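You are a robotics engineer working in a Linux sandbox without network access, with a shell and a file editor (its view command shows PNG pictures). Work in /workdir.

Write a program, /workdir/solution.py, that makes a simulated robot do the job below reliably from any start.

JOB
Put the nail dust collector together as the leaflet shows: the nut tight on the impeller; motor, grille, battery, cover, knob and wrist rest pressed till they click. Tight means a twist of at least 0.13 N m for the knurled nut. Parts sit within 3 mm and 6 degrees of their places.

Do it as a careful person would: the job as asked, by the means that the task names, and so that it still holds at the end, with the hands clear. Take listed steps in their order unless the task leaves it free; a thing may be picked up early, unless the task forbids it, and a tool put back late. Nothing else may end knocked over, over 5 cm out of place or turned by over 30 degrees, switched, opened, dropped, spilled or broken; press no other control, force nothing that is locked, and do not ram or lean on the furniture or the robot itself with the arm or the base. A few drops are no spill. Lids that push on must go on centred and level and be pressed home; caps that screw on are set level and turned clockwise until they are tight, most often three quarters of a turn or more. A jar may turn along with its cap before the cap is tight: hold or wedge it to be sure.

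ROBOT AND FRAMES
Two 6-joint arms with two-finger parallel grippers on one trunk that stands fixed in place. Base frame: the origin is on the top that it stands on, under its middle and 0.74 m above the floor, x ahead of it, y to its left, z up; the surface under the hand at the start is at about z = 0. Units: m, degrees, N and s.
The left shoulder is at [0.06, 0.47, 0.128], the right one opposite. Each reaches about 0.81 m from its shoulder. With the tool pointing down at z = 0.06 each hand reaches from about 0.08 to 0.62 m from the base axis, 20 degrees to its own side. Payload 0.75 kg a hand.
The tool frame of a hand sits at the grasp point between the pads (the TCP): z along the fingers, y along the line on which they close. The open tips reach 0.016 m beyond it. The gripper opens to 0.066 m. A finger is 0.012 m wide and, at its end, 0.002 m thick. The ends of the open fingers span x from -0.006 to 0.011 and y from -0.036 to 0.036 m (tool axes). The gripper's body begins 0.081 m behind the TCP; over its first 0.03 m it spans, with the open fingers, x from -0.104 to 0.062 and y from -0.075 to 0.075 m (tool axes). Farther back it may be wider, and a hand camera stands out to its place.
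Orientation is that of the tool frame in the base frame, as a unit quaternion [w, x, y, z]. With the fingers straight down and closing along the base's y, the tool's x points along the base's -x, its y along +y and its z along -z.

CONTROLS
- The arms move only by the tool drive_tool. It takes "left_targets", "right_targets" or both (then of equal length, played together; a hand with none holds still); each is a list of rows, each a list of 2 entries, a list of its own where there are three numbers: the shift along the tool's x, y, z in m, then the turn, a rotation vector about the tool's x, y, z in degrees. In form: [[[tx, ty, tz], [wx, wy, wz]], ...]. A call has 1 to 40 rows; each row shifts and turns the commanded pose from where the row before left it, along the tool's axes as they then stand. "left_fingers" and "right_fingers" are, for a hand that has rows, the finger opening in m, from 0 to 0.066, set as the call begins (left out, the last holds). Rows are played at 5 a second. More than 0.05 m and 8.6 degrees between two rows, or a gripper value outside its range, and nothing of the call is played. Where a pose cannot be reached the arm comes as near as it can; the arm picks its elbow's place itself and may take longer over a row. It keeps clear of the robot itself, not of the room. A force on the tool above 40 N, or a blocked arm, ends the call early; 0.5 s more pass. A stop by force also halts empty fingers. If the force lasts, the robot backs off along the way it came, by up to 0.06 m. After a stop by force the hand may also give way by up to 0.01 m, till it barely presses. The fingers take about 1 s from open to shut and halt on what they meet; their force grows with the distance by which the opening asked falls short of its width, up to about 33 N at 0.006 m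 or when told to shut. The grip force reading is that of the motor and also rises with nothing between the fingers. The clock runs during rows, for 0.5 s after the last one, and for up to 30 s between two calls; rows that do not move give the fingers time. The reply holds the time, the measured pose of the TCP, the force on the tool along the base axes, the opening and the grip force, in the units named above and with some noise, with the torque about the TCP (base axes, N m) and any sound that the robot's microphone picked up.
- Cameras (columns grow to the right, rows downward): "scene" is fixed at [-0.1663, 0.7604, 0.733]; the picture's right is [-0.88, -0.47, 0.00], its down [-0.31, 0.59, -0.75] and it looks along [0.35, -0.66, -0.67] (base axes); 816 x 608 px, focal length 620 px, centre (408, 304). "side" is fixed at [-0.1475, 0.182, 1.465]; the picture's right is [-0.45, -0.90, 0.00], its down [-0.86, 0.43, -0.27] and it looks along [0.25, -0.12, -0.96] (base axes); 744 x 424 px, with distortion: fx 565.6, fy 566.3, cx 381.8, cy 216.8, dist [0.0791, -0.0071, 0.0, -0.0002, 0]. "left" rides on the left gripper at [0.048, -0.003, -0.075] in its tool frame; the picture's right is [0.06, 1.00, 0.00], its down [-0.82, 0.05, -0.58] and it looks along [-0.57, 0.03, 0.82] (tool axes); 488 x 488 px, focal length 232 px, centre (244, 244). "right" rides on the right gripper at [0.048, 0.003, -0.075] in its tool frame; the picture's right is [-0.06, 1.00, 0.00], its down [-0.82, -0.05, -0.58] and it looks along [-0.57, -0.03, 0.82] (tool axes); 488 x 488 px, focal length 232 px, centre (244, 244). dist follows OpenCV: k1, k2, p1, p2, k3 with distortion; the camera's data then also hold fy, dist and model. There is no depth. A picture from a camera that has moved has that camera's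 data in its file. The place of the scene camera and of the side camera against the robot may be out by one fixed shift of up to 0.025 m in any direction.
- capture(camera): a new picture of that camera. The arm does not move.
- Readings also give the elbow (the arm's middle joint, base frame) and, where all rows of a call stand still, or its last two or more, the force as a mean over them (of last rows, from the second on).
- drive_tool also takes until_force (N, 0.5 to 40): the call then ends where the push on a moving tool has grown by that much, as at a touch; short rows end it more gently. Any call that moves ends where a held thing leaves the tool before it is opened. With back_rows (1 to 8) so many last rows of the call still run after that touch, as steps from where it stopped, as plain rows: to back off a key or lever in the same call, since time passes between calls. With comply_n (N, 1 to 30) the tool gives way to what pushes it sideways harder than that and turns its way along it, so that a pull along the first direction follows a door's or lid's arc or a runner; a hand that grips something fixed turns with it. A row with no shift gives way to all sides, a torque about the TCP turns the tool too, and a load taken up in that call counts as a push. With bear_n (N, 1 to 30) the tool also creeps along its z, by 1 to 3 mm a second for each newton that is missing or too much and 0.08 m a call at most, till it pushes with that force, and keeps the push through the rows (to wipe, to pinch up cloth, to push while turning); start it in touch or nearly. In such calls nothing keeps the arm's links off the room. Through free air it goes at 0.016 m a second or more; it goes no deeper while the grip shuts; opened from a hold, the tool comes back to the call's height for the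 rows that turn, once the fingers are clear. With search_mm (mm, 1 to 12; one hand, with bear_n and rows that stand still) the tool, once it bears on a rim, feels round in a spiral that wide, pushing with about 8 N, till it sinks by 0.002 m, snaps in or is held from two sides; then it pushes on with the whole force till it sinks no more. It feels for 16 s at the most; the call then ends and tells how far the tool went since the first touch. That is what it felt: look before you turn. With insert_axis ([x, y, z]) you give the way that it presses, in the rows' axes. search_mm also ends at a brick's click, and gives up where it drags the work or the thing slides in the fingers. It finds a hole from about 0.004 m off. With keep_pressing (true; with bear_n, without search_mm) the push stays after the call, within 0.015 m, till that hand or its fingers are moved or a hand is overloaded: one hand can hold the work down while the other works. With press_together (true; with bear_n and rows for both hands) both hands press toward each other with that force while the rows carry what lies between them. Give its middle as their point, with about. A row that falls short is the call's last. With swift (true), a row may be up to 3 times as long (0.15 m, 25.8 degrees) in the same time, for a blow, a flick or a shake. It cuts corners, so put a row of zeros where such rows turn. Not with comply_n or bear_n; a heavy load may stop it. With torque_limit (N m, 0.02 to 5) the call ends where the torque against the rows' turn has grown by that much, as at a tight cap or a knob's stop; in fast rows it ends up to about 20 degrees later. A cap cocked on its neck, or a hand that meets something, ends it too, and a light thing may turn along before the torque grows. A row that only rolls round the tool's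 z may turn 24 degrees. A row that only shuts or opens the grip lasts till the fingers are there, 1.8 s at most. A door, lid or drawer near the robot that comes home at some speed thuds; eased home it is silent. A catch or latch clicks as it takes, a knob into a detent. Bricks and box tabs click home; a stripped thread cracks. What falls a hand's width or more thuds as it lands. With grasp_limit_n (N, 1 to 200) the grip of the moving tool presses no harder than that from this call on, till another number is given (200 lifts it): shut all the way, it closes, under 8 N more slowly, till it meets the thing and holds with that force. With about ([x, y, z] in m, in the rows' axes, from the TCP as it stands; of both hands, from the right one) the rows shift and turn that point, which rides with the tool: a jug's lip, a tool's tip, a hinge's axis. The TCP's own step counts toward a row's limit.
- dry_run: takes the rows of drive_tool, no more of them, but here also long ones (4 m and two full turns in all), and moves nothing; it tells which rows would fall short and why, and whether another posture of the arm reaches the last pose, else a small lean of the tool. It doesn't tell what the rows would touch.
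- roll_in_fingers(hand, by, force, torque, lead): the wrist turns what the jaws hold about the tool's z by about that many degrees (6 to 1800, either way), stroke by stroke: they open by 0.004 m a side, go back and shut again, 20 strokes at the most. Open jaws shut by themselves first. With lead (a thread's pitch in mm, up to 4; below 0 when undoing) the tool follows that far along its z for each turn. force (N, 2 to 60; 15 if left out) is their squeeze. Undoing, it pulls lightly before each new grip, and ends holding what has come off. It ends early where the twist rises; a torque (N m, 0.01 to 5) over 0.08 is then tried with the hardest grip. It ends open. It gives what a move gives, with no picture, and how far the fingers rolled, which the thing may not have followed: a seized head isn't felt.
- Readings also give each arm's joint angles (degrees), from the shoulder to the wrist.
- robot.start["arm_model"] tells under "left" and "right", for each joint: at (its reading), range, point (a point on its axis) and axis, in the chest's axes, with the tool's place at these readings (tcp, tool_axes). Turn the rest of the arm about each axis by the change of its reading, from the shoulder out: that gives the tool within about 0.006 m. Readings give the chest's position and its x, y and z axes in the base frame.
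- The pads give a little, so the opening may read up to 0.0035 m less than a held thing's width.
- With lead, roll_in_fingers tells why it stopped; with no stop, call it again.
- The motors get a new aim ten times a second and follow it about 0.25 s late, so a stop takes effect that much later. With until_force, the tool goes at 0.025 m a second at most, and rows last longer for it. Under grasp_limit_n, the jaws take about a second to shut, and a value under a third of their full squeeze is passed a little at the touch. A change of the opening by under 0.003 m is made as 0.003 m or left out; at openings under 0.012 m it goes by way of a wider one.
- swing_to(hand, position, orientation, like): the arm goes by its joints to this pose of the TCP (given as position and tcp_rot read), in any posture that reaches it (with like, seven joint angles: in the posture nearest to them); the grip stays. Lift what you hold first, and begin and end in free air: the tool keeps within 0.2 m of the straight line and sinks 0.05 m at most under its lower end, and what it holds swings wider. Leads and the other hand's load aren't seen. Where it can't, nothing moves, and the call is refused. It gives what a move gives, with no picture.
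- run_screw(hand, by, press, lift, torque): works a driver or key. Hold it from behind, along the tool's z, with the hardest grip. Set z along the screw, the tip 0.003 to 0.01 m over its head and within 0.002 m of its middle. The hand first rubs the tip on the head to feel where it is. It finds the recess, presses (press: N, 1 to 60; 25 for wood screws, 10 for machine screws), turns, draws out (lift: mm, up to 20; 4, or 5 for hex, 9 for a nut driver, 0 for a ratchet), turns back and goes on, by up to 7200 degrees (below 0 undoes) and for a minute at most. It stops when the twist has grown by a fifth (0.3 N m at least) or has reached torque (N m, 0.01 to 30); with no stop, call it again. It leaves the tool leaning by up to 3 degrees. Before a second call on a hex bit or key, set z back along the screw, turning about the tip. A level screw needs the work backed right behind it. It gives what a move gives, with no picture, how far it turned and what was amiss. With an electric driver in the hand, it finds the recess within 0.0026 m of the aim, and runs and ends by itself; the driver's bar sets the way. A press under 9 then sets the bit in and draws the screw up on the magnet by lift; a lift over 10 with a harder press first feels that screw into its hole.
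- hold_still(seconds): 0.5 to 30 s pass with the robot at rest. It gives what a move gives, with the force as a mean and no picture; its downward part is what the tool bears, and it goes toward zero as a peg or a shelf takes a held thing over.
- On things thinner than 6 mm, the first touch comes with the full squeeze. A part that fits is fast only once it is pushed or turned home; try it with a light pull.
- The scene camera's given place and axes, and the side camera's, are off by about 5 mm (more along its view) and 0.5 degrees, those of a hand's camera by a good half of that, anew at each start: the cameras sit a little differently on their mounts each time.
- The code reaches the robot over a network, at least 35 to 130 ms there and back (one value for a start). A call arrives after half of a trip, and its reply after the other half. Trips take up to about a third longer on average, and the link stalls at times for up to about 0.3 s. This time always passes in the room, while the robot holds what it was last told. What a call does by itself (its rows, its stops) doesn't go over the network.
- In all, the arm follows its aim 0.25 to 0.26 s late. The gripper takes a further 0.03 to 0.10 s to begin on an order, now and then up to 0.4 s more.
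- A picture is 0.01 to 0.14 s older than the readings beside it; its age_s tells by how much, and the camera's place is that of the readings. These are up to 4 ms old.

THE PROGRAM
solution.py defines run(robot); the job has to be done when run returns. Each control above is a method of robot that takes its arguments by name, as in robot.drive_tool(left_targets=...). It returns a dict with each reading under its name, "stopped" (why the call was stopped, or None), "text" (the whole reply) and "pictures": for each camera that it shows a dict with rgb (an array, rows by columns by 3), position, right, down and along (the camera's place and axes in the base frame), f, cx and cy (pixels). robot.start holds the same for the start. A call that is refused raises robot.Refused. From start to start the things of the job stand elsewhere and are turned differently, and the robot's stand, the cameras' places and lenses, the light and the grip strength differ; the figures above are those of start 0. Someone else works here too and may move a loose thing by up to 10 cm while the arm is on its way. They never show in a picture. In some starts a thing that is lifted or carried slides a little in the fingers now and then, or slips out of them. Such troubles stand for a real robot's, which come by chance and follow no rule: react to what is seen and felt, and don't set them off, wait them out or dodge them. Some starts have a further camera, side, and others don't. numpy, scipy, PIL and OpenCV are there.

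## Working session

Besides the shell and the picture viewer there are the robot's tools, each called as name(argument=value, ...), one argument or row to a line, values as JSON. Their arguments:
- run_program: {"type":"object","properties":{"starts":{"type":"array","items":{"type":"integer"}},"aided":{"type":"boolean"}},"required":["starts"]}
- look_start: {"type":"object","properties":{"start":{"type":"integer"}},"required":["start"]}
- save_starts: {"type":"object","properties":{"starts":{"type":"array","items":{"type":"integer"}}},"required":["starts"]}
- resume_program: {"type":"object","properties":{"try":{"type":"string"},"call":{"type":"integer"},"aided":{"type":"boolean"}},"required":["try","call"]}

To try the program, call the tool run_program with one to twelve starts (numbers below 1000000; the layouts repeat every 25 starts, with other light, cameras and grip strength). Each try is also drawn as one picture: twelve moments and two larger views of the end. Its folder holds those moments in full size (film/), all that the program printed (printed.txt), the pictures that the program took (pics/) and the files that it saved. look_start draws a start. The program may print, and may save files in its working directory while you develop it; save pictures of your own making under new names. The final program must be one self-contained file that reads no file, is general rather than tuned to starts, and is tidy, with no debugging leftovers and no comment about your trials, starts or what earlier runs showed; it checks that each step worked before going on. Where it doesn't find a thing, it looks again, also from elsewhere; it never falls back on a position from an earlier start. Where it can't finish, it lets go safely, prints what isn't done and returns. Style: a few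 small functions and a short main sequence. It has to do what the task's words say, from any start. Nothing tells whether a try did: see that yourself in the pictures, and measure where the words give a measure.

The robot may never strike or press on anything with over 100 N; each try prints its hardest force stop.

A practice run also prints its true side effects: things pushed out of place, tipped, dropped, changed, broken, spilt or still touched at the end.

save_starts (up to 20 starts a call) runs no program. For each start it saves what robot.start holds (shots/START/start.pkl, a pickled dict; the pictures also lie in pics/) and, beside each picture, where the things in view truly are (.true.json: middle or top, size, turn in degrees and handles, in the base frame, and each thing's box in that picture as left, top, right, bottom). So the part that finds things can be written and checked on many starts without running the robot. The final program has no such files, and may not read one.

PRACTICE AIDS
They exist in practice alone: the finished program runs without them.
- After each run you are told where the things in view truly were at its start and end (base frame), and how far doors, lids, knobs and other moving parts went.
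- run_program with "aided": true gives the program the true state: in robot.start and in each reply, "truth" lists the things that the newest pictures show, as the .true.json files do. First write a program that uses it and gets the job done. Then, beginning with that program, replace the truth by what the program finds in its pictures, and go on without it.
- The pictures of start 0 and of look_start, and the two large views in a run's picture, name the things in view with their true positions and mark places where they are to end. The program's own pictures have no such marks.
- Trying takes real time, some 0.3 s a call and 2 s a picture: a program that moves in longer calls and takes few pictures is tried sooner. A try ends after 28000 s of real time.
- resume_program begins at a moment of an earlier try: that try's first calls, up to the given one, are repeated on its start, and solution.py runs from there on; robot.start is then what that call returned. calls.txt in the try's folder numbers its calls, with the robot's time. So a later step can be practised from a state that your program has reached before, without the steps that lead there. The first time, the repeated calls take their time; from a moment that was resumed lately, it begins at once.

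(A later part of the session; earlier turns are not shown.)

```bash
cd /workdir && cat src/f_bench.py src/g_plan.py; cat dev/mk.sh dev/hook.py dev/off.py; ls runs | tail -20
```

```text
# ---------------------------------------------------------------- the bench

FIXTURES = fixture_shape(), np.eye(4)
CARRY = 105
PARK = (0, 260, 290, 10)
SURVEY = [PARK, (45, 260, 290, 10), (90, 260, 290, 10), (95, 330, 280, -18), (62, 350, 280, -16), (25, 350, 280, -12)]
GAZES = [(260, 0, 25), (220, 60, 0), (180, 0, 0), (220, -60, 10), (200, -10, 35)]
BY_SIZE = "leaflet filter impeller grille rest battery nut cover knob motor".split()


def hand_points(opening):
    """Balls that fill the hand, in the tool's frame: rows of a centre and a radius."""
    finger = [(0, 1, 14.5, 1), (7.5, 1, 14.5, 1), (-3, 4, -5, 5), (7, 4, -5, 5), (-10, 11, -28, 10), (7, 11, -28, 10),
              (-17, 16, -52, 12), (13, 16, -52, 12), (-3, 14, -68, 14)]
    half = [(x, y + opening / 2, z, r) for x, y, z, r in finger] + [(10, 59, -89, 19), (-10, 59, -89, 19), (-3, 30, -89, 19), (-92, 12, -115, 20)]
    stem = [(48, 0, -90, 14), (-60, 0, -130, 18), (-8, 0, -115, 34), (0, 0, -155, 38), (0, 0, -200, 38)]
    return np.vstack([half, np.multiply(half, (1, -1, 1, 1)), stem])


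def level(place):
    return at(*place[:2, 3], 0, heading(place[:, 0]))


class Bench:
    """The arms and what is known about the things on the table."""

    def __init__(self, robot):
        self.arms = [Arm(robot, side) for side in ("left", "right")]
        self.things = {thing.name: thing for thing in kit()}
        self.housing = self.things["housing"]
        self.fitted, self.shunned, self.searches = {}, [], 0
        self.lost = self.tight = False

    def obstacles(self, *left_out):
        """Shapes and poses of the fixtures and of all known things but these."""
        for name, seat in self.fitted.items():
            self.things[name].place = self.housing.place @ seat
        return [FIXTURES] + [(thing.shape, thing.place) for thing in self.things.values()
                             if thing.place is not None and thing.name not in left_out]

    def click_due(self, thing):
        """Whether the thing has yet to snap in, or something has popped out again."""
        heard = "".join(arm.heard for arm in self.arms)
        return thing.clicks + heard.count("pop") > heard.count("snap")

    def room(self, points, *left_out):
        return np.min([shape.distance(apply(inv(place), points)) for shape, place in self.obstacles(*left_out)], 0)

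    def clearance(self, tools, balls, *left_out):
        """For each pose of the tool and each of these balls on it, how far it keeps from the obstacles and the table."""
        points = np.array([apply(tool, balls[:, :3]) for tool in tools])
        return np.minimum(self.room(points, *left_out), points[..., 2] + 2) - balls[:, 3]

    # ---- moving

    def station(self, arm, bearing, radius, height, tilt):
        inward = -np.sign(arm.pivots[0, 1])
        return arm.posture(at(*arm.pivots[0, :2], 0, inward * bearing) @ at(radius, 0, height) @ turn(Y, tilt) @ DOWN)

    def park(self, arm):
        q = self.station(arm, *PARK)
        if np.abs(q - arm.q).max() > 3 * DEG:
            self.travel(arm, q)

    def make_way(self, arm):
        self.park(self.arms[1 - self.arms.index(arm)])

    def travel(self, arm, q, opening=None):
        """Goes to a posture by the first route that keeps clear, or else by the clearest."""
        def raised(q):
            higher = arm.posture(at(z=50) @ arm.forward(q + arm.offset))
            return q if higher is None else higher

        def drawn_in(q):
            return np.r_[q[0], self.station(arm, 0, 330, 230, 0)[1:5], q[5]]

        def margin(path):
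            gaps = self.clearance([arm.forward(q + arm.offset) for q in path], balls, arm.load and arm.load.name).min(1)
            return min(0, gaps.min() - min(22, gaps[0] - 2, gaps[-1] - 2))

        balls = hand_points(max(arm.opening, opening or 0))
        if arm.load:
            corners = apply(arm.grip, arm.load.shape.edges[::4, :3])
            balls = np.r_[balls, np.c_[corners, np.ones(len(corners))]]
        start, end = (arm.q, raised(arm.q)), (raised(q), q)
        routes = [(arm.q, q), (*start, *end), (arm.q, drawn_in(arm.q), drawn_in(q), q),
                  (*start, drawn_in(arm.q), drawn_in(q), *end)]
        paths = [[step for leg in zip(route, route[1:]) for step in arm.ramp(*leg)] for route in routes]
        arm.follow(max(paths, key=margin), opening=opening)

    # ---- looking

    def scan(self, arm, shift):
        """Pictures of the arm's half of the table; with a shift, from other places."""
        views = []
        self.make_way(arm)
        for bearing, radius, height, tilt in SURVEY:
            self.travel(arm, self.station(arm, bearing - 9 * shift, radius - 15 * shift, height, tilt), OPEN)
            views.append(arm.look())
        return views

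    def behold(self, arm, gazes):
        """Pictures of the housing from these distances and sides; the hand leans as far as it needs to."""
        self.make_way(arm)
        for far, spin, least in gazes:
            point, inward = self.housing.place[:3, 3] + 69 * Z, -np.sign(arm.pivots[0, 1])
            for lean in range(least, 60, 5):
                tool = at(*point, arm.bearing(point)) @ turn(Y, -lean) @ turn(Z, spin * inward) @ DOWN
                tool = tool @ at(0.186 * far - 48, 0, 75 - 0.983 * far)
                q = arm.posture(tool)
                if q is not None and tool[2, 3] > 130 and self.clearance([tool], hand_points(OPEN)).min() > 30:
                    self.travel(arm, q, OPEN)
                    yield arm.look()
                    break

    def calibrate(self, sightings):
        """Finds the joints' offsets that make all sightings of the housing agree; tells whether they do."""
        start = level(sightings[0][0].camera @ sightings[0][1])

        def errors(x):
            self.housing.place = start @ at(x[0], x[1], 0, x[2])
            for arm, offset in zip(self.arms, x[3:].reshape(2, 6)):
                arm.offset = offset * DEG
            misses = [untwist(inv(self.housing.place) @ view.camera @ seen) for view, seen in sightings]
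            return np.r_[(misses / spread(0.6, 0.2)).ravel(), x[3:] / np.tile([1.2, 0.6, 0.6, 3, 3, 3], 2)]

        misses = errors(least_squares(errors, np.zeros(15), loss="soft_l1").x)[:-12].reshape(-1, 6)
        note("misses", misses=misses)  #dev
        return np.percentile(norm(misses[:, :3], axis=1), 75) < 5

    def sight(self, view):
        """The housing's pose in the frame of a camera whose own pose is still rough, or None."""
        arm, area = view.arm, (self.housing.place[:2, 3], (180, 180))
        known = arm.offset
        for roll, pitch in sorted(itertools.product((0, 3.5, -3.5), repeat=2), key=norm):
            arm.offset = known + np.radians([0, 0, 0, roll, pitch, 0])
            for frame, _ in itertools.islice(candidates([view], self.housing, self.housing.lies[0], area, ()), 4):
                place, match = fit(view, self.housing.shape, frame @ at(z=50), spread(4, (1.5, 1.5, 3)), at(z=-50))
                if match > 0.5:
                    place, match = fit(view, self.housing.shape, place @ at(z=50), spread(2, 1.5), at(z=-50))
                if match > 0.7:
                    return inv(view.camera) @ place
        arm.offset = known
        return None

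    def learn_arms(self):
        """Sights the housing with both hands; gives the pictures if they tell the arms' errors."""
        sightings, agreed = [], False
        for arm in self.arms:
            for view in self.behold(arm, GAZES):
                if (seen := self.sight(view)) is not None:
                    sightings.append((view, seen))
                    agreed = self.calibrate(sightings)
        enough = all(sum(view.arm is arm for view, _ in sightings) > 1 for arm in self.arms)
        return [view for view, _ in sightings if agreed and enough]

    def get_bearings(self):
        """Looks over the table, learns the arms' errors on the housing and finds the parts."""
        for shift in range(3):
            views = []
            for arm in self.arms:
                scan = self.scan(arm, shift)
                arm.mount, arm.hue = np.median([fit_mount(view)[0] for view in scan], 0), table_hue(scan)
                views += scan
            self.housing.place = next(candidates(views, self.housing, self.housing.lies[0], TABLE, [FIXTURES]), [None])[0]
            if self.housing.place is not None and (near := self.learn_arms()):
                return self.take_stock(views + near)
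        raise GiveUp("the housing is nowhere to be seen")

    def take_stock(self, views):
        """Finds all loose things anew."""
        loose = [self.things[name] for name in BY_SIZE if name not in self.fitted]
        for thing in loose:
            thing.place = None
        for thing in loose:
            area = ((500, 0), (250, 400)) if thing.name == "leaflet" else TABLE
            found = locate(views, thing, area, self.obstacles())
            thing.place = found.place if found.sure > 0.06 else None


# ---------------------------------------------------------------- planning

Plan = namedtuple("Plan", "cost arm grip goal")
NO_PLAN = Plan(np.inf, None, None, None)
PLAY, HOVER = 10, 90
TILTS = (0, -12, 12, -24, 24, -36)
RIGHTING = [(0, -64, 14), (0, -79, 29), (0, -90, 40), (180, 49, 14), (180, 64, 29), (180, 77, 40)]


def upright(place):
    return place[2, 2] > 0.9


def turns(period):
    return [at(yaw=yaw) for yaw in np.arange(0, 360, period or 15)]


def cheapest(plans):
    return min(plans, key=lambda plan: plan.cost, default=NO_PLAN)


def grip_on(thing, tips):
    """The pose of a thing in the tool, from the pose of the fingertips on it; the nut is held on the wrist's axis."""
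    return inv(tips @ DOWN @ at(-1.0 if thing.name == "nut" else -2.5, 0, -TIPS))


class Planner:
    """Chooses the arm, the grip and the way for one thing."""

    def __init__(self, bench, thing):
        self.bench, self.thing, self.strains = bench, thing, {}

    def strain(self, arm, place, grip):
        """How awkward it is to hold the thing at this place and over it; infinite if it can't be done."""
        tool = place @ inv(grip)
        key = (arm.side, *np.round(tool[:3].ravel() + 0.0003, 2))
        if key not in self.strains:
            self.strains[key] = np.inf
            tools = [at(z=z) @ tool for z in np.linspace(0, CARRY - place[2, 3], 5)]
            q = arm.posture(tool)
            if q is not None and all(arm.posture(above) is not None for above in (tools[-1], tool @ at(z=-HOVER))):
                balls = hand_points(self.thing.width + PLAY)
                gaps = self.bench.clearance(tools + [tool @ at(z=-HOVER)], balls, self.thing.name)
                if gaps.min() > 0.5:
                    squeeze = max(0, 3 - gaps[:, balls[:, 3] > 6].min() / 5) ** 2
                    stretch = max(0, norm(apply(tool, -200 * Z) - arm.pivots[1]) - 530) / 60
                    failed = sum(norm(gap(tool, other) / spread(20, 20)) < 1 for other in self.bench.shunned)
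                    self.strains[key] = squeeze + stretch + 2 * failed + (q[5] / 2) ** 2 + q[3] ** 2
        return self.strains[key]

    def best(self, start, goals, grips, extra):
        picks = [(extra + self.strain(arm, start, grip), arm, grip) for arm in self.bench.arms for grip in grips]
        return cheapest(Plan(cost + self.strain(arm, goal, grip), arm, grip, goal)
                        for cost, arm, grip in picks if cost < np.inf for goal in goals)

    def carry(self, start, goals, tilts, shifts):
        """The best plan with the hand tilted, and shifted along the thing, by one of these amounts."""
        thing, plan = self.thing, NO_PLAN
        for tilt, shift in itertools.product(tilts, shifts):
            if (extra := abs(tilt) / 12 + abs(shift) / 15) < plan.cost:
                tips = at(shift, 0, thing.grip + 5 * abs(np.sin(tilt * DEG)))
                grips = [grip_on(thing, tips @ spin @ turn(Y, tilt)) for spin in turns(0 if thing.round else 180)]
                plan = cheapest([plan, self.best(start, goals, grips, extra)])
        return plan

    def seat(self, start):
        thing = self.thing
        goals = [level(self.bench.housing.place) @ thing.seat @ spin for spin in turns(thing.lies[-1].period)]
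        return self.carry(start, goals, (0,) if thing.name == "nut" else TILTS, (0,))

    def move(self, start, spot):
        return self.carry(start, [spot @ spin for spin in turns(30)], TILTS, (0,) if self.thing.round else (0, 22, -22))

    def tip(self, start, spot, ways):
        """The best plan to take a thing that lies on its side to the spot, leaning in one of these ways."""
        plans = []
        for yaw, tilt, lean in ways:
            foot = -apply(turn(Y, lean), self.thing.shape.edges[:, :3])[:, 2].min()
            goals = [spot @ spin @ at(z=foot) @ turn(Y, lean) for spin in turns(30)]
            grip = grip_on(self.thing, at(z=5, yaw=yaw) @ turn(Y, tilt) @ at(z=-7))
            plans.append(self.best(start, goals, [grip], lean / 15))
        return cheapest(plans)

    def right(self, start, spot):
        return self.tip(start, spot, RIGHTING)

    def shift(self, start, spot):
        return self.tip(start, spot, [(yaw, tilt + side, 94) for yaw, side in ((0, -94), (180, 94)) for tilt in (0, -20, 20)])

    def free_spots(self):
        """Clear places on the table, those on the thing's way to the housing first."""
        spots = np.array([(x, y, 8) for x in range(-60, 440, 25) for y in range(-450, 451, 25)], float)
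        room = self.bench.room(spots, self.thing.name)
        way = norm(spots - self.thing.place[:3, 3], axis=1) + 0.7 * norm(spots - self.bench.housing.place[:3, 3], axis=1)
        order = np.argsort(way - 3 * np.minimum(room, 80))
        return [at(*spots[k, :2]) for k in order if room[k] > self.thing.shape.radius + 25]

    def via(self, first, then):
        """The best plan of the first kind to a free spot from which there is one of the second kind."""
        plans, barren = [], []
        for spot in self.free_spots():
            if len(plans) < 5 and all(norm(spot - other) > 40 for other in barren):
                plan = first(self.thing.place, spot)
                if plan.cost < np.inf and (onward := then(plan.goal).cost) < np.inf:
                    plans.append(plan._replace(cost=plan.cost + onward + 0.1 * len(plans)))
                else:
                    barren.append(spot)
        return cheapest(plans)

    def next_leg(self):
        """The next plan on the thing's way, and whether it ends at its seat."""
        start = self.thing.place
        if upright(start) and not self.thing.aloft() and (plan := self.seat(start)).cost < np.inf:
            return plan, True
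        plan = self.via(self.move if upright(start) else self.right, lambda goal: self.seat(level(goal)))
        if plan.cost == np.inf and not upright(start):
            plan = self.via(self.shift, lambda goal: self.right(goal, level(goal)))
        if plan.cost == np.inf:
            raise GiveUp("no hand can get at it")
        return plan, False
#!/bin/bash
# usage: mk.sh file... : builds solution.py from src + extra + hook
cd /workdir; cat "$@" dev/hook.py > solution.py; python -c "import ast;ast.parse(open('solution.py').read())"; wc -l solution.py


# ======== development wrapper (not part of the final program)
import pickle, os, time as _time, traceback, ctypes, resource
np.set_printoptions(precision=2, suppress=True, linewidth=170)
cv2.setNumThreads(1)
    for _n in ('openblas_set_num_threads', 'scipy_openblas_set_num_threads64_', 'scipy_openblas_set_num_threads'):
        with suppress(Exception): getattr(ctypes.CDLL(_l), _n)(1)
class Enough(BaseException): pass
OUT, COUNT, LAST, MARKS = [None], [0], [None], []
def log(*x): pickle.dump(x, OUT[0]); OUT[0].flush()
class Logged:
    def __init__(s, robot):
        s._r = robot; s.start = LAST[0] = robot.start; s.Refused = robot.Refused; log('start', {}, robot.start)
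    def __getattr__(s, name):
        def call(**kw):
            if COUNT[0] > 900 or LAST[0]['time'] > 2100: raise Enough()
            r = getattr(s._r, name)(**kw); log(name, kw, r); COUNT[0] += 1
            if 'time' in r: LAST[0] = r
            return r
        return call
def note(tag, **kw): log('note', dict(tag=tag, **kw), None)
_run = run
def run(robot):
    t = _time.process_time(); OUT[0] = open('log.pkl', 'wb')
    try: _run(Logged(robot))
    except (Exception, Enough): print(*[l[:110] for l in traceback.format_exc().split('\n') if 'File' in l][1:], traceback.format_exc().split('\n')[-2], sep='\n')
    finally: print('\ncalls', COUNT[0], 'time', round(LAST[0]['time']), 'cpu', round(_time.process_time() - t), 'MB', resource.getrusage(0).ru_maxrss // 1000)
def checkpoint(b, tag, **kw):
    arms = [{**{k: getattr(a, k) for k in ('mount', 'offset', 'bias', 'aim', 'q', 'hue', 'grip', 'opening', 'force', 'heard')}, 'load': a.load and a.load.name} for a in b.arms]
    MARKS.append(pickle.loads(pickle.dumps(dict(tag=tag, call=COUNT[0], time=LAST[0]['time'], arms=arms, places={k: t.place for k, t in b.things.items()}, fitted=b.fitted, kw=kw))))
    pickle.dump((None, MARKS), open('marks.pkl', 'wb')); open('marks.txt', 'a').write(f"{COUNT[0]} {tag}\n")
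def say(*a): print(*[str(x).replace('  ', ' ').replace('[ ', '[') for x in a], end='; ')
import sys,pickle,time,glob,os;sys.path.insert(0,'/workdir/dev')
exec(''.join(open(f).read() for f in sorted(glob.glob('/workdir/src/[a-y]_*.py'))))
np.set_printoptions(precision=2,suppress=True,linewidth=170)
from mont import mont
class Stub:
    Refused=Exception
class Lazy(View):
    def __init__(s,arm,p):
        s.arm,s.q,s.opening,s.pic=arm,arm.q.copy(),arm.opening,p;s.rgb=p['rgb'];s.focal,s.centre=p['f'],np.array([p['cx'],p['cy']])-.5
    @property
    @lru_cache(40)
    def free(s):return s.mask()
def readlog(name):
    f=open(f'/workdir/runs/{name}/log.pkl','rb');L=[]
    while True:
        try:x=pickle.load(f)
        except Exception:break
        if isinstance(x,list):return x
        L.append(x)
    return L
def loadrun(name):
    L=readlog(name);r=Stub();r.start=L[0][2]
    arms={s:Arm(r,s) for s in('left','right')};views=[]
    if 'pictures' in r.start and r.start['left_width']>.06:
        for a in arms.values():a.mount=fit_mount(View(a,r.start['pictures'][a.side]))[0]
    n=0
    for k,(name,kw,rep) in enumerate(L[1:],1):
        if name!='note':n+=1
        if name=='capture':
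            a=arms[kw['camera']];p=rep['pictures'][a.side];v=Lazy(a,p);v.call=n;v.tag=L[k+1][1].get('tag') if k+1<len(L) else None;v.truth=rep.get('truth');views.append(v)
        elif rep and 'left_position' in rep:
            for a in arms.values():a.read(rep)
    return L,arms,views
def truth(n):
    out={}
    import json
    for f in glob.glob(f'/workdir/shots/{n%25}/pics/*.true.json'):
        for t in json.load(open(f))['things']:out[t['name'].split()[-1].replace('pack','battery')]=(np.array(t['centre'])*1e3,t['yaw'])
    return out
def bgr(v):return np.uint8(v.rgb[...,::-1]).copy()
def draw(v,items,z=2,crop=None,others=()):
    im=cv2.resize(bgr(v),None,fx=z,fy=z,interpolation=cv2.INTER_CUBIC);U=[]
    for shape,T in items:
        S=v.visible(shape,T,others)
        if not len(S):continue
        u=v.project(apply(inv(v.camera)@T,S[:,:3]));U.append(u)
        for p in u:cv2.circle(im,tuple(np.round(((p+.5)*z-.5)*8).astype(int)),9,(0,0,255),-1,cv2.LINE_AA,3)
    if crop and U:
        u=np.vstack(U);h=int(max(crop,(u.max(0)-u.min(0)).max()/2+8));h=min(h,244);m=np.clip(((u.min(0)+u.max(0))/2).astype(int),h,488-h);im=im[(m[1]-h)*z:(m[1]+h)*z,(m[0]-h)*z:(m[0]+h)*z]
    return im
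def load007(n):
    L,arms,V=loadrun(f'007_start{n}');o,H=pickle.load(open('/workdir/dev/cal007.pkl','rb'))[n]
    for s,a in arms.items():a.offset=o[s]
    return arms,V,H
N007=(0,1,3,4,7,14,17,20,21,23)
def ba(build,p0,free,items,rounds=(4,3,2,2),show=True):
    """items: [view,frame,body,slack,others]; frame is the prior mean"""
    p=dict(p0);xs=[np.zeros(6) if len(it)<6 else it[5] for it in items];nf=len(free)
    for reach in rounds:
        sh=build(**p);A=np.eye(nf)*.05;b=np.zeros(nf);blocks=[];ms=[]
        for it,x in zip(items,xs):
            v,F,B,slack,oth=it[:5];place=F@twist(x)@B;eye=apply(inv(place),v.camera[:3,3]);S=sh.outline(eye)
            vis=v.visible(sh,place,oth);idx=np.array([np.flatnonzero((S==r).all(1))[0] for r in vis],int)
            if len(idx)<12:blocks.append(None);continue
            C=inv(v.camera)@F;e,n,w=v.edges(moved(C@twist(x)@B,S[idx]),reach,2.)
            f=lambda S,x:((v.project(apply(C@twist(x)@B,S[idx,:3]))-e)*n).sum(1)
            r=f(S,x);cols=[]
            for k in free:
                for h in(1e-4,-1e-4):
                    S2=build(**{**p,k:p[k]+h}).outline(eye)
                    if len(S2)==len(S):break
                cols.append((f(S2,x)-r)/h)
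            Jp=np.array(cols).T;Jx=np.array([(f(S,x+np.eye(6)[i]*1e-5)-r)/1e-5 for i in range(6)]).T
            W=w/((.3+.15*reach**1.3)**2+(2*r)**2);Hxx=Jx.T*W@Jx+np.diag(slack**-2.);Hpx=Jp.T*W@Jx;gx=Jx.T*W@r+x/slack**2;Hi=inv(Hxx)
            A+=Jp.T*W@Jp-Hpx@Hi@Hpx.T;b+=Jp.T*W@r-Hpx@Hi@gx;blocks.append((Hi,Hpx,gx));ms.append(np.mean(np.sqrt(w)*np.exp(-(r/.9)**2)))
        d=-np.linalg.solve(A,b)*1.3;p.update({k:p[k]+x for k,x in zip(free,d)})
        xs=[x if bl is None else x-1.3*bl[0]@(bl[2]+bl[1].T@d/1.3) for x,bl in zip(xs,blocks)]
    if show:print(len(items),' '.join(f'{k}={p[k]:.2f}({s:.2f})' for k,s in zip(free,np.sqrt(np.diag(inv(A))))),'match',np.percentile(ms,[10,50,90]))
    return p,[it[1]@twist(x)@it[2] for it,x in zip(items,xs)]
def replay(name):
    """views with notes attached, calibrated arms"""
    L,arms,V=loadrun(name);c=[l[1] for l in L if l[0]=='note' and l[1]['tag'] in('cal','resume')]
    base=0
    if c and c[0]['tag']=='cal':
        for a,o,m in zip(arms.values(),c[0]['o'],c[0]['m']):a.offset=o;a.mount=m
    elif c:
        base=c[0]['mark']['call']
        for a,d in zip(arms.values(),c[0]['mark']['arms']):a.offset=d['offset'];a.mount=d['mount'];a.hue=d['hue']
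    it=iter(V);v=None;nm=''
    for n,kw,rep in L[1:]:
        if n=='capture':v=next(it);v.notes={};v.call+=base;v.name=nm
        elif n=='note' and v is not None:
            v.notes[kw['tag']]=kw;nm=v.name=kw.get('name',nm)
    return L,arms,V
KIT={t.name:t for t in kit()}
def show(v,z=1,crop=None):
    it=[];n=v.notes;lab=f'{v.call} {v.name}'
    if 'measure' in n:it.append((KIT[v.name].shape,n['measure']['place']));lab+=f" m{n['measure']['match']:.2f}"
    if 'load' in n:it.append((KIT[v.name].shape,v.tool@n['load']['grip']));lab+=f" l{n['load']['match']:.2f}"
    im=draw(v,it,z,crop if 'housing' not in n else None)
    if 'housing' in n:
        S=v.visible(KIT['housing'].shape,n['housing']['place'],it);lab+=f" h{n['housing']['match']:.2f}"
        for p in v.project(apply(inv(v.camera)@n['housing']['place'],S[:,:3])):cv2.circle(im,tuple(np.round(((p+.5)*z-.5)*8).astype(int)),9,(255,0,255),-1,cv2.LINE_AA,3)
    return im,lab+' '+' '.join(k for k in n if k not in('measure','load','housing'))
def sheet(V,cols=4,w=400,out='/workdir/dev/m.png',z=2,crop=None):
    r=[show(v,z,crop) for v in V];mont([x[0] for x in r],cols,out,w,[x[1] for x in r])
def note(*a,**k):pass
def say(*a):print(*a)
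021_start4
021_start5
021_start6
021_start7
021_start8
021_start9
022_start11
022_start3
022_start4
022_start5
022_start7
022_start9
023_start1
023_start13
023_start14
023_start2
023_start3
023_start6
023_start7
023_start8
```

```bash
cd /workdir && cat dev/calls.py dev/t34.py dev/t40.py dev/t51.py dev/t53.py dev/sh.py; cat runs/023_start6/printed.txt; cat runs/023_start6/marks.txt
```

```text
exec(open('/workdir/dev/off.py').read())
L,arms,V=replay(sys.argv[1]);lo,hi=int(sys.argv[2]),int(sys.argv[3]);k=0;t=0
for n,kw,r in L[1:]:
    if n=='note':
        if lo<=k<=hi:
            if kw['tag']=='load':g=gap(kw['prior'],kw['grip']);print('    load',kw['name'],'m%.2f'%kw['match'],g[:3].round(1),(g[3:]/DEG).round(1))
            elif kw['tag'] in('measure','housing'):g=gap(kw['prior'],kw['place']);print('   ',kw['tag'],kw.get('name',''),'m%.2f'%kw['match'],kw['place'][:3,3].round(1),g[:3].round(1),(g[3:]/DEG).round(1),kw.get('shown',''))
            else:print('   ',kw['tag'],{a:(b.round(2) if isinstance(b,np.ndarray) else b) for a,b in kw.items() if a!='tag' and not(isinstance(b,np.ndarray) and b.ndim>1) and not isinstance(b,list)})
        continue
    k+=1
    if n=='drive_tool':
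        s='left' if 'left_targets' in kw else 'right';a=arms[s];a.read(r)
        if lo<=k<=hi:print(k,s[0],len(kw[s+'_targets']),'%.1fs'%(r['time']-t),'tips',apply(a.tool,TIPS*Z).round(1),'z',(a.tool[:2,2]/DEG).round(1),'q5',round(a.q[5]/DEG),'F',a.force,'T',r[s+'_wrist_torque'][2],'o',round(a.opening,1),r[s+'_grip_force'],*[f'{x}={np.round(y,3)}' for x,y in kw.items() if 'targets' not in x and x!='insert_axis'],(r.get('heard') or '')[:30],(r['stopped'] or '')[:100])
        t=r['time']
exec(open('/workdir/dev/off.py').read())
L,arms,V=replay(sys.argv[1]);lo,hi=int(sys.argv[2]),int(sys.argv[3]);k=0;last=None
for n,kw,r in L[1:]:
    if n=='note':continue
    k+=1
    if lo<=k<=hi:
        T=r.get('truth');T=T['things'] if isinstance(T,dict) else T
        if T:
            s=' | '.join(f"{t['name'].split()[-1]} {np.round(np.array(t['centre'])*1e3,1).tolist()} {t['yaw']}" for t in T if t['name'].split()[-1] in sys.argv[4:])
            if s!=last or r.get('heard'):print(k,n[:4],s,r.get('heard') or '')
            last=s
exec(open('/workdir/dev/off.py').read())
L=readlog(sys.argv[1]);k=0;last=None
for n,kw,r in L:
    if n=='note':continue
    T=r.get('truth');T=T['things'] if isinstance(T,dict) else T
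    if T and int(sys.argv[2])<=k<=int(sys.argv[3]):
        for t in T:
            if t['name'].split()[-1] in sys.argv[4:]:print(k,t)
    k+=1
exec(open('/workdir/dev/off.py').read())
names=sys.argv[1].split(',')
for run in sys.argv[2:]:
    L,arms,V=replay(run);k=0;H=G=None;pend=None
    for n,kw,r in L[1:]:
        if n=='note':
            if kw['tag']=='housing' and kw['match']>.5:H=kw['place']
            if kw['tag']=='load':G=kw['grip']
            if kw['tag']=='tap' and kw['name'] in names:
                t=KIT[kw['name']];P=inv(H)@a.tool@G;foot=t.shape.edges[:,:3].copy();foot[:,2]=0
                z=apply(P,foot)[:,2]-t.seat[2,3]-t.entry;per=t.lies[-1].period or 1;yaw=(heading(P[:,0])+per/2)%per-per/2
                if kw['name']=='rest':yaw=heading(P[:,0])%180-90
                print(f"\n{run[4:]} {k} {kw['name']} way",kw['way'].round(1),'foot %.1f..%.1f'%(z.min(),z.max()),'yaw %.1f'%yaw,end='');pend=t
            continue
        k+=1
        if n!='drive_tool':continue
        s='left' if 'left_targets' in kw else 'right';a=arms[s];a.read(r)
        if pend and len(kw[s+'_targets'])!=5:
            P=inv(H)@a.tool@G;z=apply(P,foot)[:,2]-pend.seat[2,3];print('  then',(P[:3,3]-pend.seat[:3,3]).round(1),'foot %.1f..%.1f'%(z.min(),z.max()),r.get('heard') or '',end='')
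        pend=None
print()
exec(open('/workdir/dev/off.py').read())
for run in sys.argv[1:]:
    L,arms,V=replay(run);print(run)
    for v in V:
        if v.name!='rest':continue
        T=v.truth;T=T['things'] if isinstance(T,dict) else T
        d={t['name'].split()[-1]:t for t in T};n=v.notes
        if 'rest' not in d:continue
        P=n['measure']['place'] if 'measure' in n else v.tool@n['load']['grip'] if 'load' in n else None
        if P is None:continue
        c=apply(P,13*Z);R=at(yaw=heading(v.tool[:,0]))[:3,:3]
        s=f"{v.call} {'meas' if 'measure' in n else 'load'} m{n.get('measure',n.get('load'))['match']:.2f} est-true(tool x,y,z) {(R.T@(c-np.array(d['rest']['centre'])*1e3)).round(1)} in tool {apply(inv(v.tool),c).round(1)} hx {heading(v.tool[:,0]):.0f}"
        if 'housing' in n and 'housing' in d:s+=f" H est-true {(R.T@(apply(n['housing']['place'],41*Z)-np.array(d['housing']['centre'])*1e3)).round(1)} shown {n['housing']['shown']}"
        if 'hidden' in n:s+=' hidden'
        print(s)
print(d['rest'])
exec(open('/workdir/dev/off.py').read())
L,arms,V=replay(sys.argv[1]);lo,hi=int(sys.argv[2]),int(sys.argv[3]);V=[v for v in V if lo<=v.call<=hi]
cols=int(sys.argv[4]) if len(sys.argv)>4 else 4
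sheet(V,cols,1500//cols,crop=int(sys.argv[5]) if len(sys.argv)>5 else None);print(len(V))

motor r 8.5 via 147; 
motor r 4.9  189; tap [-1. -1.1 1. ]; tap [-0.6 -1.6 2.7]; tap [0.7 1.4 -6.5]; in [0.9 1.9 -1.7]; p 18;  snap; 
impeller l 0.2  343; tap [-0.7 0.5 -6.8]; in [0.  0.2 -0.9]; seen [-0.1 0. -1.9] 1 0.65;  ; 
nut r 3.0  417; gauge [0.5 1.4 -2.7]; tap [-0.2 -0.7 -3.7]; 5 POP; p 18; p 27; p 35; -2 POP; p 18; p 27; -3; 0; 1; 0; 1; 1; 0; 1; -2; -2; -1; 0; 1; 1; 1; 2; 2; 2 POP; p 18; 1; -1; -1; -3; -3 STALL; tighten [0.26 0.25 0.29] 0.09 23.0; p 18;  popsnappopsnappopsnappopsnap; 
filter l 0.0  789; tap [-0.2 0.5 -5.7]; in [0.1 -0.2 -0.1]; seen [0.5 -0.5 -1.2] 1 0.77;  ; 
grille l 0.1  854; tap [0. -2.4 -2.1]; in [0.1 -3.  2.4]; tap [0.3 2.3 -2.5]; in [0.5 2.1 2.5]; tap [-0.2 -2.3 -2.4]; in [-0.1 -2.8 2. ]; p 18; p 27; p 35; seen [0.3 -3.3 2.2] 3 0.78; p 18; p 27; p 35; poke [-1.1 7.8 12.2]; seen [0.3 -3.4 2.1] 3 0.79; p 18; p 27; p 35; poke [1.1 10.7 11.4]; seen [0.3 -3.4 2.1] 3 0.78; p 18; p 27; p 35; poke [-3.  9.4 11.5]; Not done: grille, battery, cover, knob, rest (it does not click).

calls 459 time 1102 cpu 125 MB 372
48 motor
65 motor
76 over motor
144 impeller
161 over impeller
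185 nut
204 over nut
317 filter
331 over filter
355 grille
366 over grille
```

```bash
cd /workdir && cat runs/023_start7/printed.txt; cat runs/023_start7/marks.txt; cat runs/023_start8/printed.txt; cat runs/023_start8/marks.txt
```

```text
motor r 8.5 via 143; 
motor r 4.4  187; tap [-0.8 -0.7 -2.5]; in [-0.3 0.9 -1.7]; p 18;  snap; 
impeller l 1.8  255; tap [-0.3 1. -4.4]; in [0.1 0.1 0.1]; seen [0.3 -0.1 -1.7] 1 0.7;  ; 
nut r 2.2  319; gauge [0.5 0.6 -1.7]; tap [-0.1 -0.5 -4.2]; 4; 1; -0 POP; p 18; p 27; p 35; -3; -2; -1; -1; -0; 0; 0; 1; 0; 0; 0; -0; -0; -0; -0; -0; 0; -0; -1; -1; -1; -1 STALL; tighten [0.1 0.09 0.15 0.15 0.15 0.2 0.19 0.19 0.2 0.2 0.23] 0.07 22.4;  popsnap; 
filter r 1.3  675; tap [-0.2 -0.8 -4.7]; in [0.3 -0.2 -0.5]; seen [0.1 -0.6 -0.1] 2 0.67;  ; 
grille l 1.7  751; tap [-0.3 -1.3 -2.5]; in [0. -3.2 2.4]; tap [-0.8 -0.8 -2.8]; in [-0.5 -0.9 0.2]; p 18; p 27; snap ; 
battery r 0.8  850; tap [-1.5 0. -5.1]; in [-0.5 0.  3. ]; p 18;  snap; 
cover r 0.7  912; tap [-1.  0.3 -6.5]; in [-0.  0.6 1.1]; p 18;  snap; 
knob r 0.0  954; tap [-0.1 -0.1 -6.4]; in [-0.  0.1 1.9]; p 18; p 27;  snap; 
rest r 0.1  1009; tap [0. -0.2 -2.1]; in [2.1 1.3 4.1]; p 18; p 27; p 35; seen [2.9 0.1 1.8] 1 0.42; p 18; p 27; p 35; poke [-2.6 -1.9 24.4]; seen [-1.1 0.  5.8] 2 0.37; p 18; p 27; p 35; poke [-3. -3.9 -5.1]; seen [-0.9 -0.  7.6] 0 0.68; p 18; p 27; p 35; poke [-4. -5.6 -5.3]; Not done: rest (it does not click).

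calls 530 time 1197 cpu 113 MB 375
48 motor
67 motor
80 over motor
101 impeller
116 over impeller
134 nut
147 over nut
272 filter
287 over filter
312 grille
325 over grille
364 battery
377 over battery
398 cover
411 over cover
422 knob
439 over knob
453 rest
469 over rest

motor r 9.0 via 146; 
motor r 4.6  187; tap [-0.4 -1.1 -3.3]; in [-0.4 -1.  1.6]; p 18; p 27; p 35; seen [-0.7 0.8 3.7] 3 0.73; p 18; p 27; p 35; poke [-2.  5.9 11.3]; seen [-0.9 0.5 1.8] 2 0.66; p 18; p 27; p 35; poke [0.1 2.8 12.7]; seen [-1.  0.6 1.9] 3 0.68; p 18; p 27; p 35; poke [1.3 3.8 12. ]; Not done: motor, impeller, nut, filter, grille, battery, cover, knob, rest (it does not click).

calls 153 time 421 cpu 101 MB 374
48 motor
66 motor
78 over motor
```

```bash
cd /workdir && python dev/calls.py 023_start6 355 410 | cut -c1-190; python dev/t34.py 023_start6 355 410 grille housing | cut -c1-150
```

```text
    housing  m0.93 [316.7  -6.8  -0.3] [-0.4  0.2 -0.6] [-0.1  0.3 -0. ] 143
    after {'name': 'filter', 'way': array([ 0.5 , -0.5 , -1.16, -0.  , -0.01, -0.  ]), 'match': np.float64(0.7668161065077482)}
356 l 19 5.4s tips [300.9 382.5 100.1] z [ 0.9 -0.9] q5 13 F [4.4, -1.6, 0.5] T -0.05 o 66.0 0.0 left_fingers=0.066 grasp_limit_n=200  
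    measure grille m0.63 [296.4 386.8   0.7] [-0.8  0.7 -0.5] [-0.3  0.1  0.3] 
358 l 12 3.3s tips [299.1 386.8  27.8] z [-0.1 -0.4] q5 13 F [0.1, -0.7, 2.5] T 0.09 o 43.0 0.2 left_fingers=0.043 grasp_limit_n=200  
    measure grille m0.65 [296.4 386.9   0.7] [-0.   0.1 -0.1] [-0.  -0.1 -0.1] 
360 l 8 2.4s tips [298.8 387.2   8.5] z [0.1 0.2] q5 14 F [1.5, 0.8, 2.1] T -0.03 o 43.0 0.1  
    measure grille m0.66 [296.5 387.2   0.6] [ 0.1  0.3 -0.1] [ 0.  -0.   0.1] 
    pick {'name': 'grille', 'err': array([ 0.03, -0.5 , -0.38, -0.  ,  0.  , -0.01])}
362 l 6 2.2s tips [298.2 387.    7.3] z [-0.2  0.2] q5 14 F [-0.5, 0.0, 1.7] T -0.03 o 33.0 31.2 left_fingers=0.0 grasp_limit_n=200  
    load grille m0.65 [-0.6 -0.  -1.2] [ 0.  -0.2 -0.1]
364 l 12 3.1s tips [295.8 389.7 110.1] z [-0.6  0.2] q5 13 F [1.0, -1.7, -3.7] T -0.02 o 33.0 31.1  
    load grille m0.72 [-0. -0.  0.] [-0.1 -0.4  0. ]
366 l 19 4.7s tips [298.   20.3 110.6] z [1. 1.] q5 -28 F [-2.5, 5.3, -0.8] T 0.07 o 33.0 30.9  
    load grille m0.55 [-0.1 -0.1 -0.1] [-0.1  0.1 -0.1]
    housing  m0.99 [316.7  -6.9   0.1] [ 0.  -0.1  0.4] [-0.2 -0.  -0.1] 37
368 l 7 2.5s tips [296.7  20.4  86.6] z [0.  0.2] q5 -29 F [1.1, -1.9, 1.1] T 0.04 o 33.0 30.7  
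    load grille m0.60 [-0. -0. -0.] [-0.  0.  0.]
    hidden {'shown': 31}
370 l 8 2.3s tips [297.   21.1  81.2] z [ 0.4 -0.3] q5 -29 F [-0.7, 2.6, 1.2] T 0.09 o 33.0 30.6  
371 l 8 2.2s tips [296.5  21.9  80.8] z [0.2 0.1] q5 -29 F [0.6, -2.0, 0.1] T 0.02 o 33.0 31.0  
372 l 8 2.2s tips [296.9  22.3  80.9] z [0.3 0.2] q5 -29 F [0.6, 0.0, -0.5] T 0.07 o 33.0 30.8  
373 l 8 2.2s tips [297.6  22.1  80.8] z [ 0.3 -0. ] q5 -29 F [-3.5, 5.4, -1.4] T -0.05 o 33.0 31.0  
    load grille m0.64 [-0.   0.1  0.2] [ 0.   0.1 -0. ]
    housing  m0.96 [316.8  -8.   -0.2] [ 0.1 -1.1 -0.3] [ 0.3  0.2 -0.1] 46
375 l 8 2.5s tips [297.7  19.6  80.9] z [ 0.4 -0.7] q5 -29 F [1.7, -4.3, 0.3] T 0.04 o 33.0 31.2  
376 l 8 2.2s tips [297.7  21.1  83.4] z [0.  0.1] q5 -29 F [0.9, -1.2, 1.4] T 0.11 o 33.0 31.2  
377 l 8 2.1s tips [299.7  20.3  80. ] z [0.1 0.3] q5 -29 F [-1.0, 1.1, 0.1] T 0.05 o 33.0 31.1  
378 l 8 2.2s tips [297.3  21.3  79.5] z [-0.6  0.6] q5 -30 F [-1.6, 3.3, -1.1] T 0.01 o 33.0 30.7  
379 l 8 2.2s tips [297.7  19.9  79.3] z [-0.4  0.2] q5 -30 F [0.7, 0.5, -0.4] T -0.06 o 33.0 30.9  
380 l 8 2.2s tips [299.2  20.4  79.1] z [-0.1  0.4] q5 -30 F [0.5, -1.1, -1.5] T -0.03 o 33.0 30.7  
381 l 8 2.2s tips [297.6  20.3  79.1] z [-0.5  0.5] q5 -30 F [-0.3, 1.7, -1.4] T 0.05 o 33.0 31.2  
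382 l 5 1.6s tips [297.3  19.7  73.5] z [-0.7  0.8] q5 -30 F [-0.6, -1.4, 5.2] T 0.06 o 33.0 31.0  
    load grille m0.60 [-0.7 -0.1 -0.3] [-0.1 -2.9 -0.1]
    housing  m0.88 [316.5  -7.3  -0. ] [-0.4  0.7  0.2] [-0.1 -0.2  0. ] 54
    tap {'name': 'grille', 'way': array([ 0.03, -2.43, -2.14]), 'spot': array([-0.03, -0.03,  0.  ])}
384 l 6 2.0s tips [297.4  19.2  73. ] z [-0.6  0.7] q5 -29 F [-0.8, -0.1, 6.7] T 0.02 o 33.0 30.6  
385 l 5 1.6s tips [296.6  19.8  74.2] z [-0.8  0.7] q5 -29 F [2.7, -5.8, -2.6] T 0.02 o 33.0 30.8  
    load grille m0.64 [0.2 0.3 0.1] [-0.5  0.1 -0.1]
    housing  m0.94 [316.4  -7.3  -0.3] [-0.1 -0.  -0.3] [-0.   0.1  0.1] 52
387 l 8 2.4s tips [295.7  19.6  81.1] z [-0.3  2.7] q5 -29 F [-0.4, -1.6, 2.8] T 0.07 o 33.0 31.0  
388 l 8 2.2s tips [297.   20.7  81.1] z [0. 3.] q5 -29 F [0.7, -0.6, 0.7] T 0.01 o 33.0 30.8  
    load grille m0.63 [-0.  0.  0.] [-0.  -0.1  0.1]
    housing  m0.98 [316.5  -6.7   0.1] [0.1 0.7 0.4] [-0.2 -0.1 -0.1] 38
390 l 8 2.5s tips [296.8  21.7  81.3] z [-0.1  3.3] q5 -29 F [-0.6, 1.1, -0.7] T 0.03 o 33.0 31.3  
391 l 8 2.2s tips [297.3  21.7  81.8] z [-0.1  3.4] q5 -29 F [0.2, -1.8, 0.8] T 0.06 o 33.0 31.1  
392 l 5 1.6s tips [297.   23.3  72.9] z [-0.5  4.7] q5 -29 F [-5.2, 8.2, 4.4] T 0.06 o 33.0 31.0  
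    load grille m0.70 [ 0.2 -0.1  0. ] [ 0.   1.4 -0. ]
    housing  m0.98 [316.1  -7.6  -0.2] [-0.4 -0.9 -0.3] [ 0.1 -0.   0.2] 53
    tap {'name': 'grille', 'way': array([ 0.35,  2.25, -2.48]), 'spot': array([-0.03, -0.03,  0.  ])}
394 l 6 2.1s tips [297.1  23.1  72.8] z [-0.5  4.5] q5 -29 F [0.7, -1.1, 8.0] T -0.01 o 33.0 31.5  
395 l 5 1.5s tips [297.   24.1  73.3] z [-0.6  4.9] q5 -29 F [0.9, 0.2, -2.7] T 0.03 o 33.0 30.6  
    load grille m0.70 [ 0.   0.  -0.1] [-0.  -0.1 -0. ]
    housing  m0.98 [316.3  -7.9  -0.3] [ 0.1 -0.4 -0.1] [-0.1 -0.  -0. ] 54
397 l 8 2.5s tips [296.6  20.3  81. ] z [-0.3  1.5] q5 -29 F [-0.3, -0.6, 0.7] T 0.05 o 33.0 31.1  
398 l 8 2.2s tips [296.8  22.1  80.6] z [-0.3  1.9] q5 -29 F [-1.5, 4.6, -1.2] T 0.0 o 33.0 31.0  
399 l 8 2.2s tips [297.6  19.9  79.8] z [-0.2  1.3] q5 -29 F [2.5, -3.8, 0.9] T 0.04 o 33.0 30.7  
400 l 8 2.2s tips [297.1  21.5  79.9] z [-0.4  1.8] q5 -29 F [-2.7, 4.2, -1.5] T 0.05 o 33.0 31.1  
401 l 8 2.2s tips [296.7  22.5  78.9] z [-0.4  1.9] q5 -29 F [-4.1, 5.4, -1.6] T 0.06 o 33.0 31.0  
402 l 8 2.2s tips [297.6  20.4  76.8] z [-0.3  1.4] q5 -29 F [0.5, -2.1, 1.1] T 0.02 o 33.0 30.7  
403 l 8 2.2s tips [297.1  21.2  79.2] z [-0.4  1.8] q5 -29 F [-1.6, 1.3, 1.2] T 0.05 o 33.0 30.7  
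404 l 8 2.2s tips [297.   21.9  78.3] z [-0.4  1.9] q5 -29 F [0.5, -0.8, -0.1] T 0.02 o 33.0 31.2  
405 l 8 2.2s tips [297.6  20.7  81. ] z [-0.5  1.5] q5 -29 F [-0.6, -0.3, 1.4] T 0.06 o 33.0 30.3  
406 l 8 2.2s tips [296.4  22.5  81.2] z [-1.  2.] q5 -30 F [-3.7, 5.5, -2.0] T 0.04 o 33.0 31.5  
407 l 8 2.1s tips [296.6  21.9  81.2] z [-0.9  1.9] q5 -30 F [-1.6, 1.4, -0.2] T 0.03 o 33.0 31.3  
408 l 8 2.2s tips [296.7  21.6  81.3] z [-0.8  1.8] q5 -29 F [-3.7, 6.7, -1.9] T 0.01 o 33.0 31.3  
    load grille m0.65 [-0.  0.  0.] [ 0.1  0.1 -0.1]
    housing  m0.96 [316.3  -7.7   0.2] [0.1 0.2 0.5] [ 0.4 -0.1  0.1] 38
410 l 8 2.5s tips [297.3  20.8  81.2] z [-0.7  1.6] q5 -29 F [-0.4, 1.5, -0.8] T -0.01 o 33.0 30.4  
355 capt grille [284.0, 394.0, 9.0] 85.0 | housing [310.0, 1.0, 41.0] -90.0 
364 driv grille [281.0, 397.0, 111.0] 85.0 | housing [310.0, 1.0, 41.0] -90.0 
366 driv grille [291.0, 29.0, 113.0] 1.0 | housing [310.0, 1.0, 41.0] -90.0 
368 driv grille [290.0, 29.0, 89.0] 0.0 | housing [310.0, 1.0, 41.0] -90.0 
370 driv grille [290.0, 30.0, 84.0] -1.0 | housing [310.0, 1.0, 41.0] -90.0 
371 driv grille [290.0, 31.0, 83.0] 0.0 | housing [310.0, 1.0, 41.0] -90.0 
375 driv grille [291.0, 28.0, 83.0] 0.0 | housing [310.0, 1.0, 41.0] -90.0 
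376 driv grille [291.0, 30.0, 86.0] 0.0 | housing [310.0, 1.0, 41.0] -90.0 
377 driv grille [293.0, 29.0, 82.0] 0.0 | housing [310.0, 1.0, 41.0] -90.0 
378 driv grille [290.0, 30.0, 82.0] 0.0 | housing [310.0, 1.0, 41.0] -90.0 
379 driv grille [291.0, 29.0, 82.0] 0.0 | housing [310.0, 1.0, 41.0] -90.0 
380 driv grille [292.0, 29.0, 82.0] -1.0 | housing [310.0, 1.0, 41.0] -90.0 
381 driv grille [291.0, 29.0, 82.0] -1.0 | housing [310.0, 1.0, 41.0] -90.0 
382 driv grille [291.0, 28.0, 76.0] 0.0 | housing [310.0, 1.0, 41.0] -90.0 
385 driv grille [290.0, 29.0, 77.0] 0.0 | housing [310.0, 1.0, 41.0] -90.0 
387 driv grille [289.0, 29.0, 84.0] 0.0 | housing [310.0, 1.0, 41.0] -90.0 
388 driv grille [290.0, 29.0, 84.0] 0.0 | housing [310.0, 1.0, 41.0] -90.0 
390 driv grille [290.0, 31.0, 84.0] -1.0 | housing [310.0, 1.0, 41.0] -90.0 
391 driv grille [290.0, 31.0, 85.0] 0.0 | housing [310.0, 1.0, 41.0] -90.0 
392 driv grille [290.0, 32.0, 76.0] 0.0 | housing [310.0, 1.0, 41.0] -90.0 
394 driv grille [291.0, 32.0, 76.0] 0.0 | housing [310.0, 1.0, 41.0] -90.0 
395 driv grille [290.0, 33.0, 76.0] 0.0 | housing [310.0, 1.0, 41.0] -90.0 
397 driv grille [290.0, 29.0, 84.0] 0.0 | housing [310.0, 1.0, 41.0] -90.0 
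398 driv grille [290.0, 31.0, 83.0] 0.0 | housing [310.0, 1.0, 41.0] -90.0 
399 driv grille [291.0, 29.0, 83.0] 0.0 | housing [310.0, 1.0, 41.0] -90.0 
400 driv grille [290.0, 30.0, 83.0] 0.0 | housing [310.0, 1.0, 41.0] -90.0 
401 driv grille [290.0, 31.0, 81.0] 0.0 | housing [310.0, 1.0, 41.0] -90.0 
402 driv grille [291.0, 29.0, 80.0] 0.0 | housing [310.0, 1.0, 41.0] -90.0 
403 driv grille [290.0, 30.0, 82.0] 0.0 | housing [310.0, 1.0, 41.0] -90.0 
404 driv grille [290.0, 31.0, 81.0] 0.0 | housing [310.0, 1.0, 41.0] -90.0 
405 driv grille [291.0, 30.0, 84.0] 0.0 | housing [310.0, 1.0, 41.0] -90.0 
406 driv grille [289.0, 31.0, 84.0] 0.0 | housing [310.0, 1.0, 41.0] -90.0 
407 driv grille [290.0, 31.0, 84.0] 0.0 | housing [310.0, 1.0, 41.0] -90.0 
408 driv grille [290.0, 30.0, 84.0] 0.0 | housing [310.0, 1.0, 41.0] -90.0 
410 driv grille [291.0, 30.0, 84.0] 0.0 | housing [310.0, 1.0, 41.0] -90.0 
```

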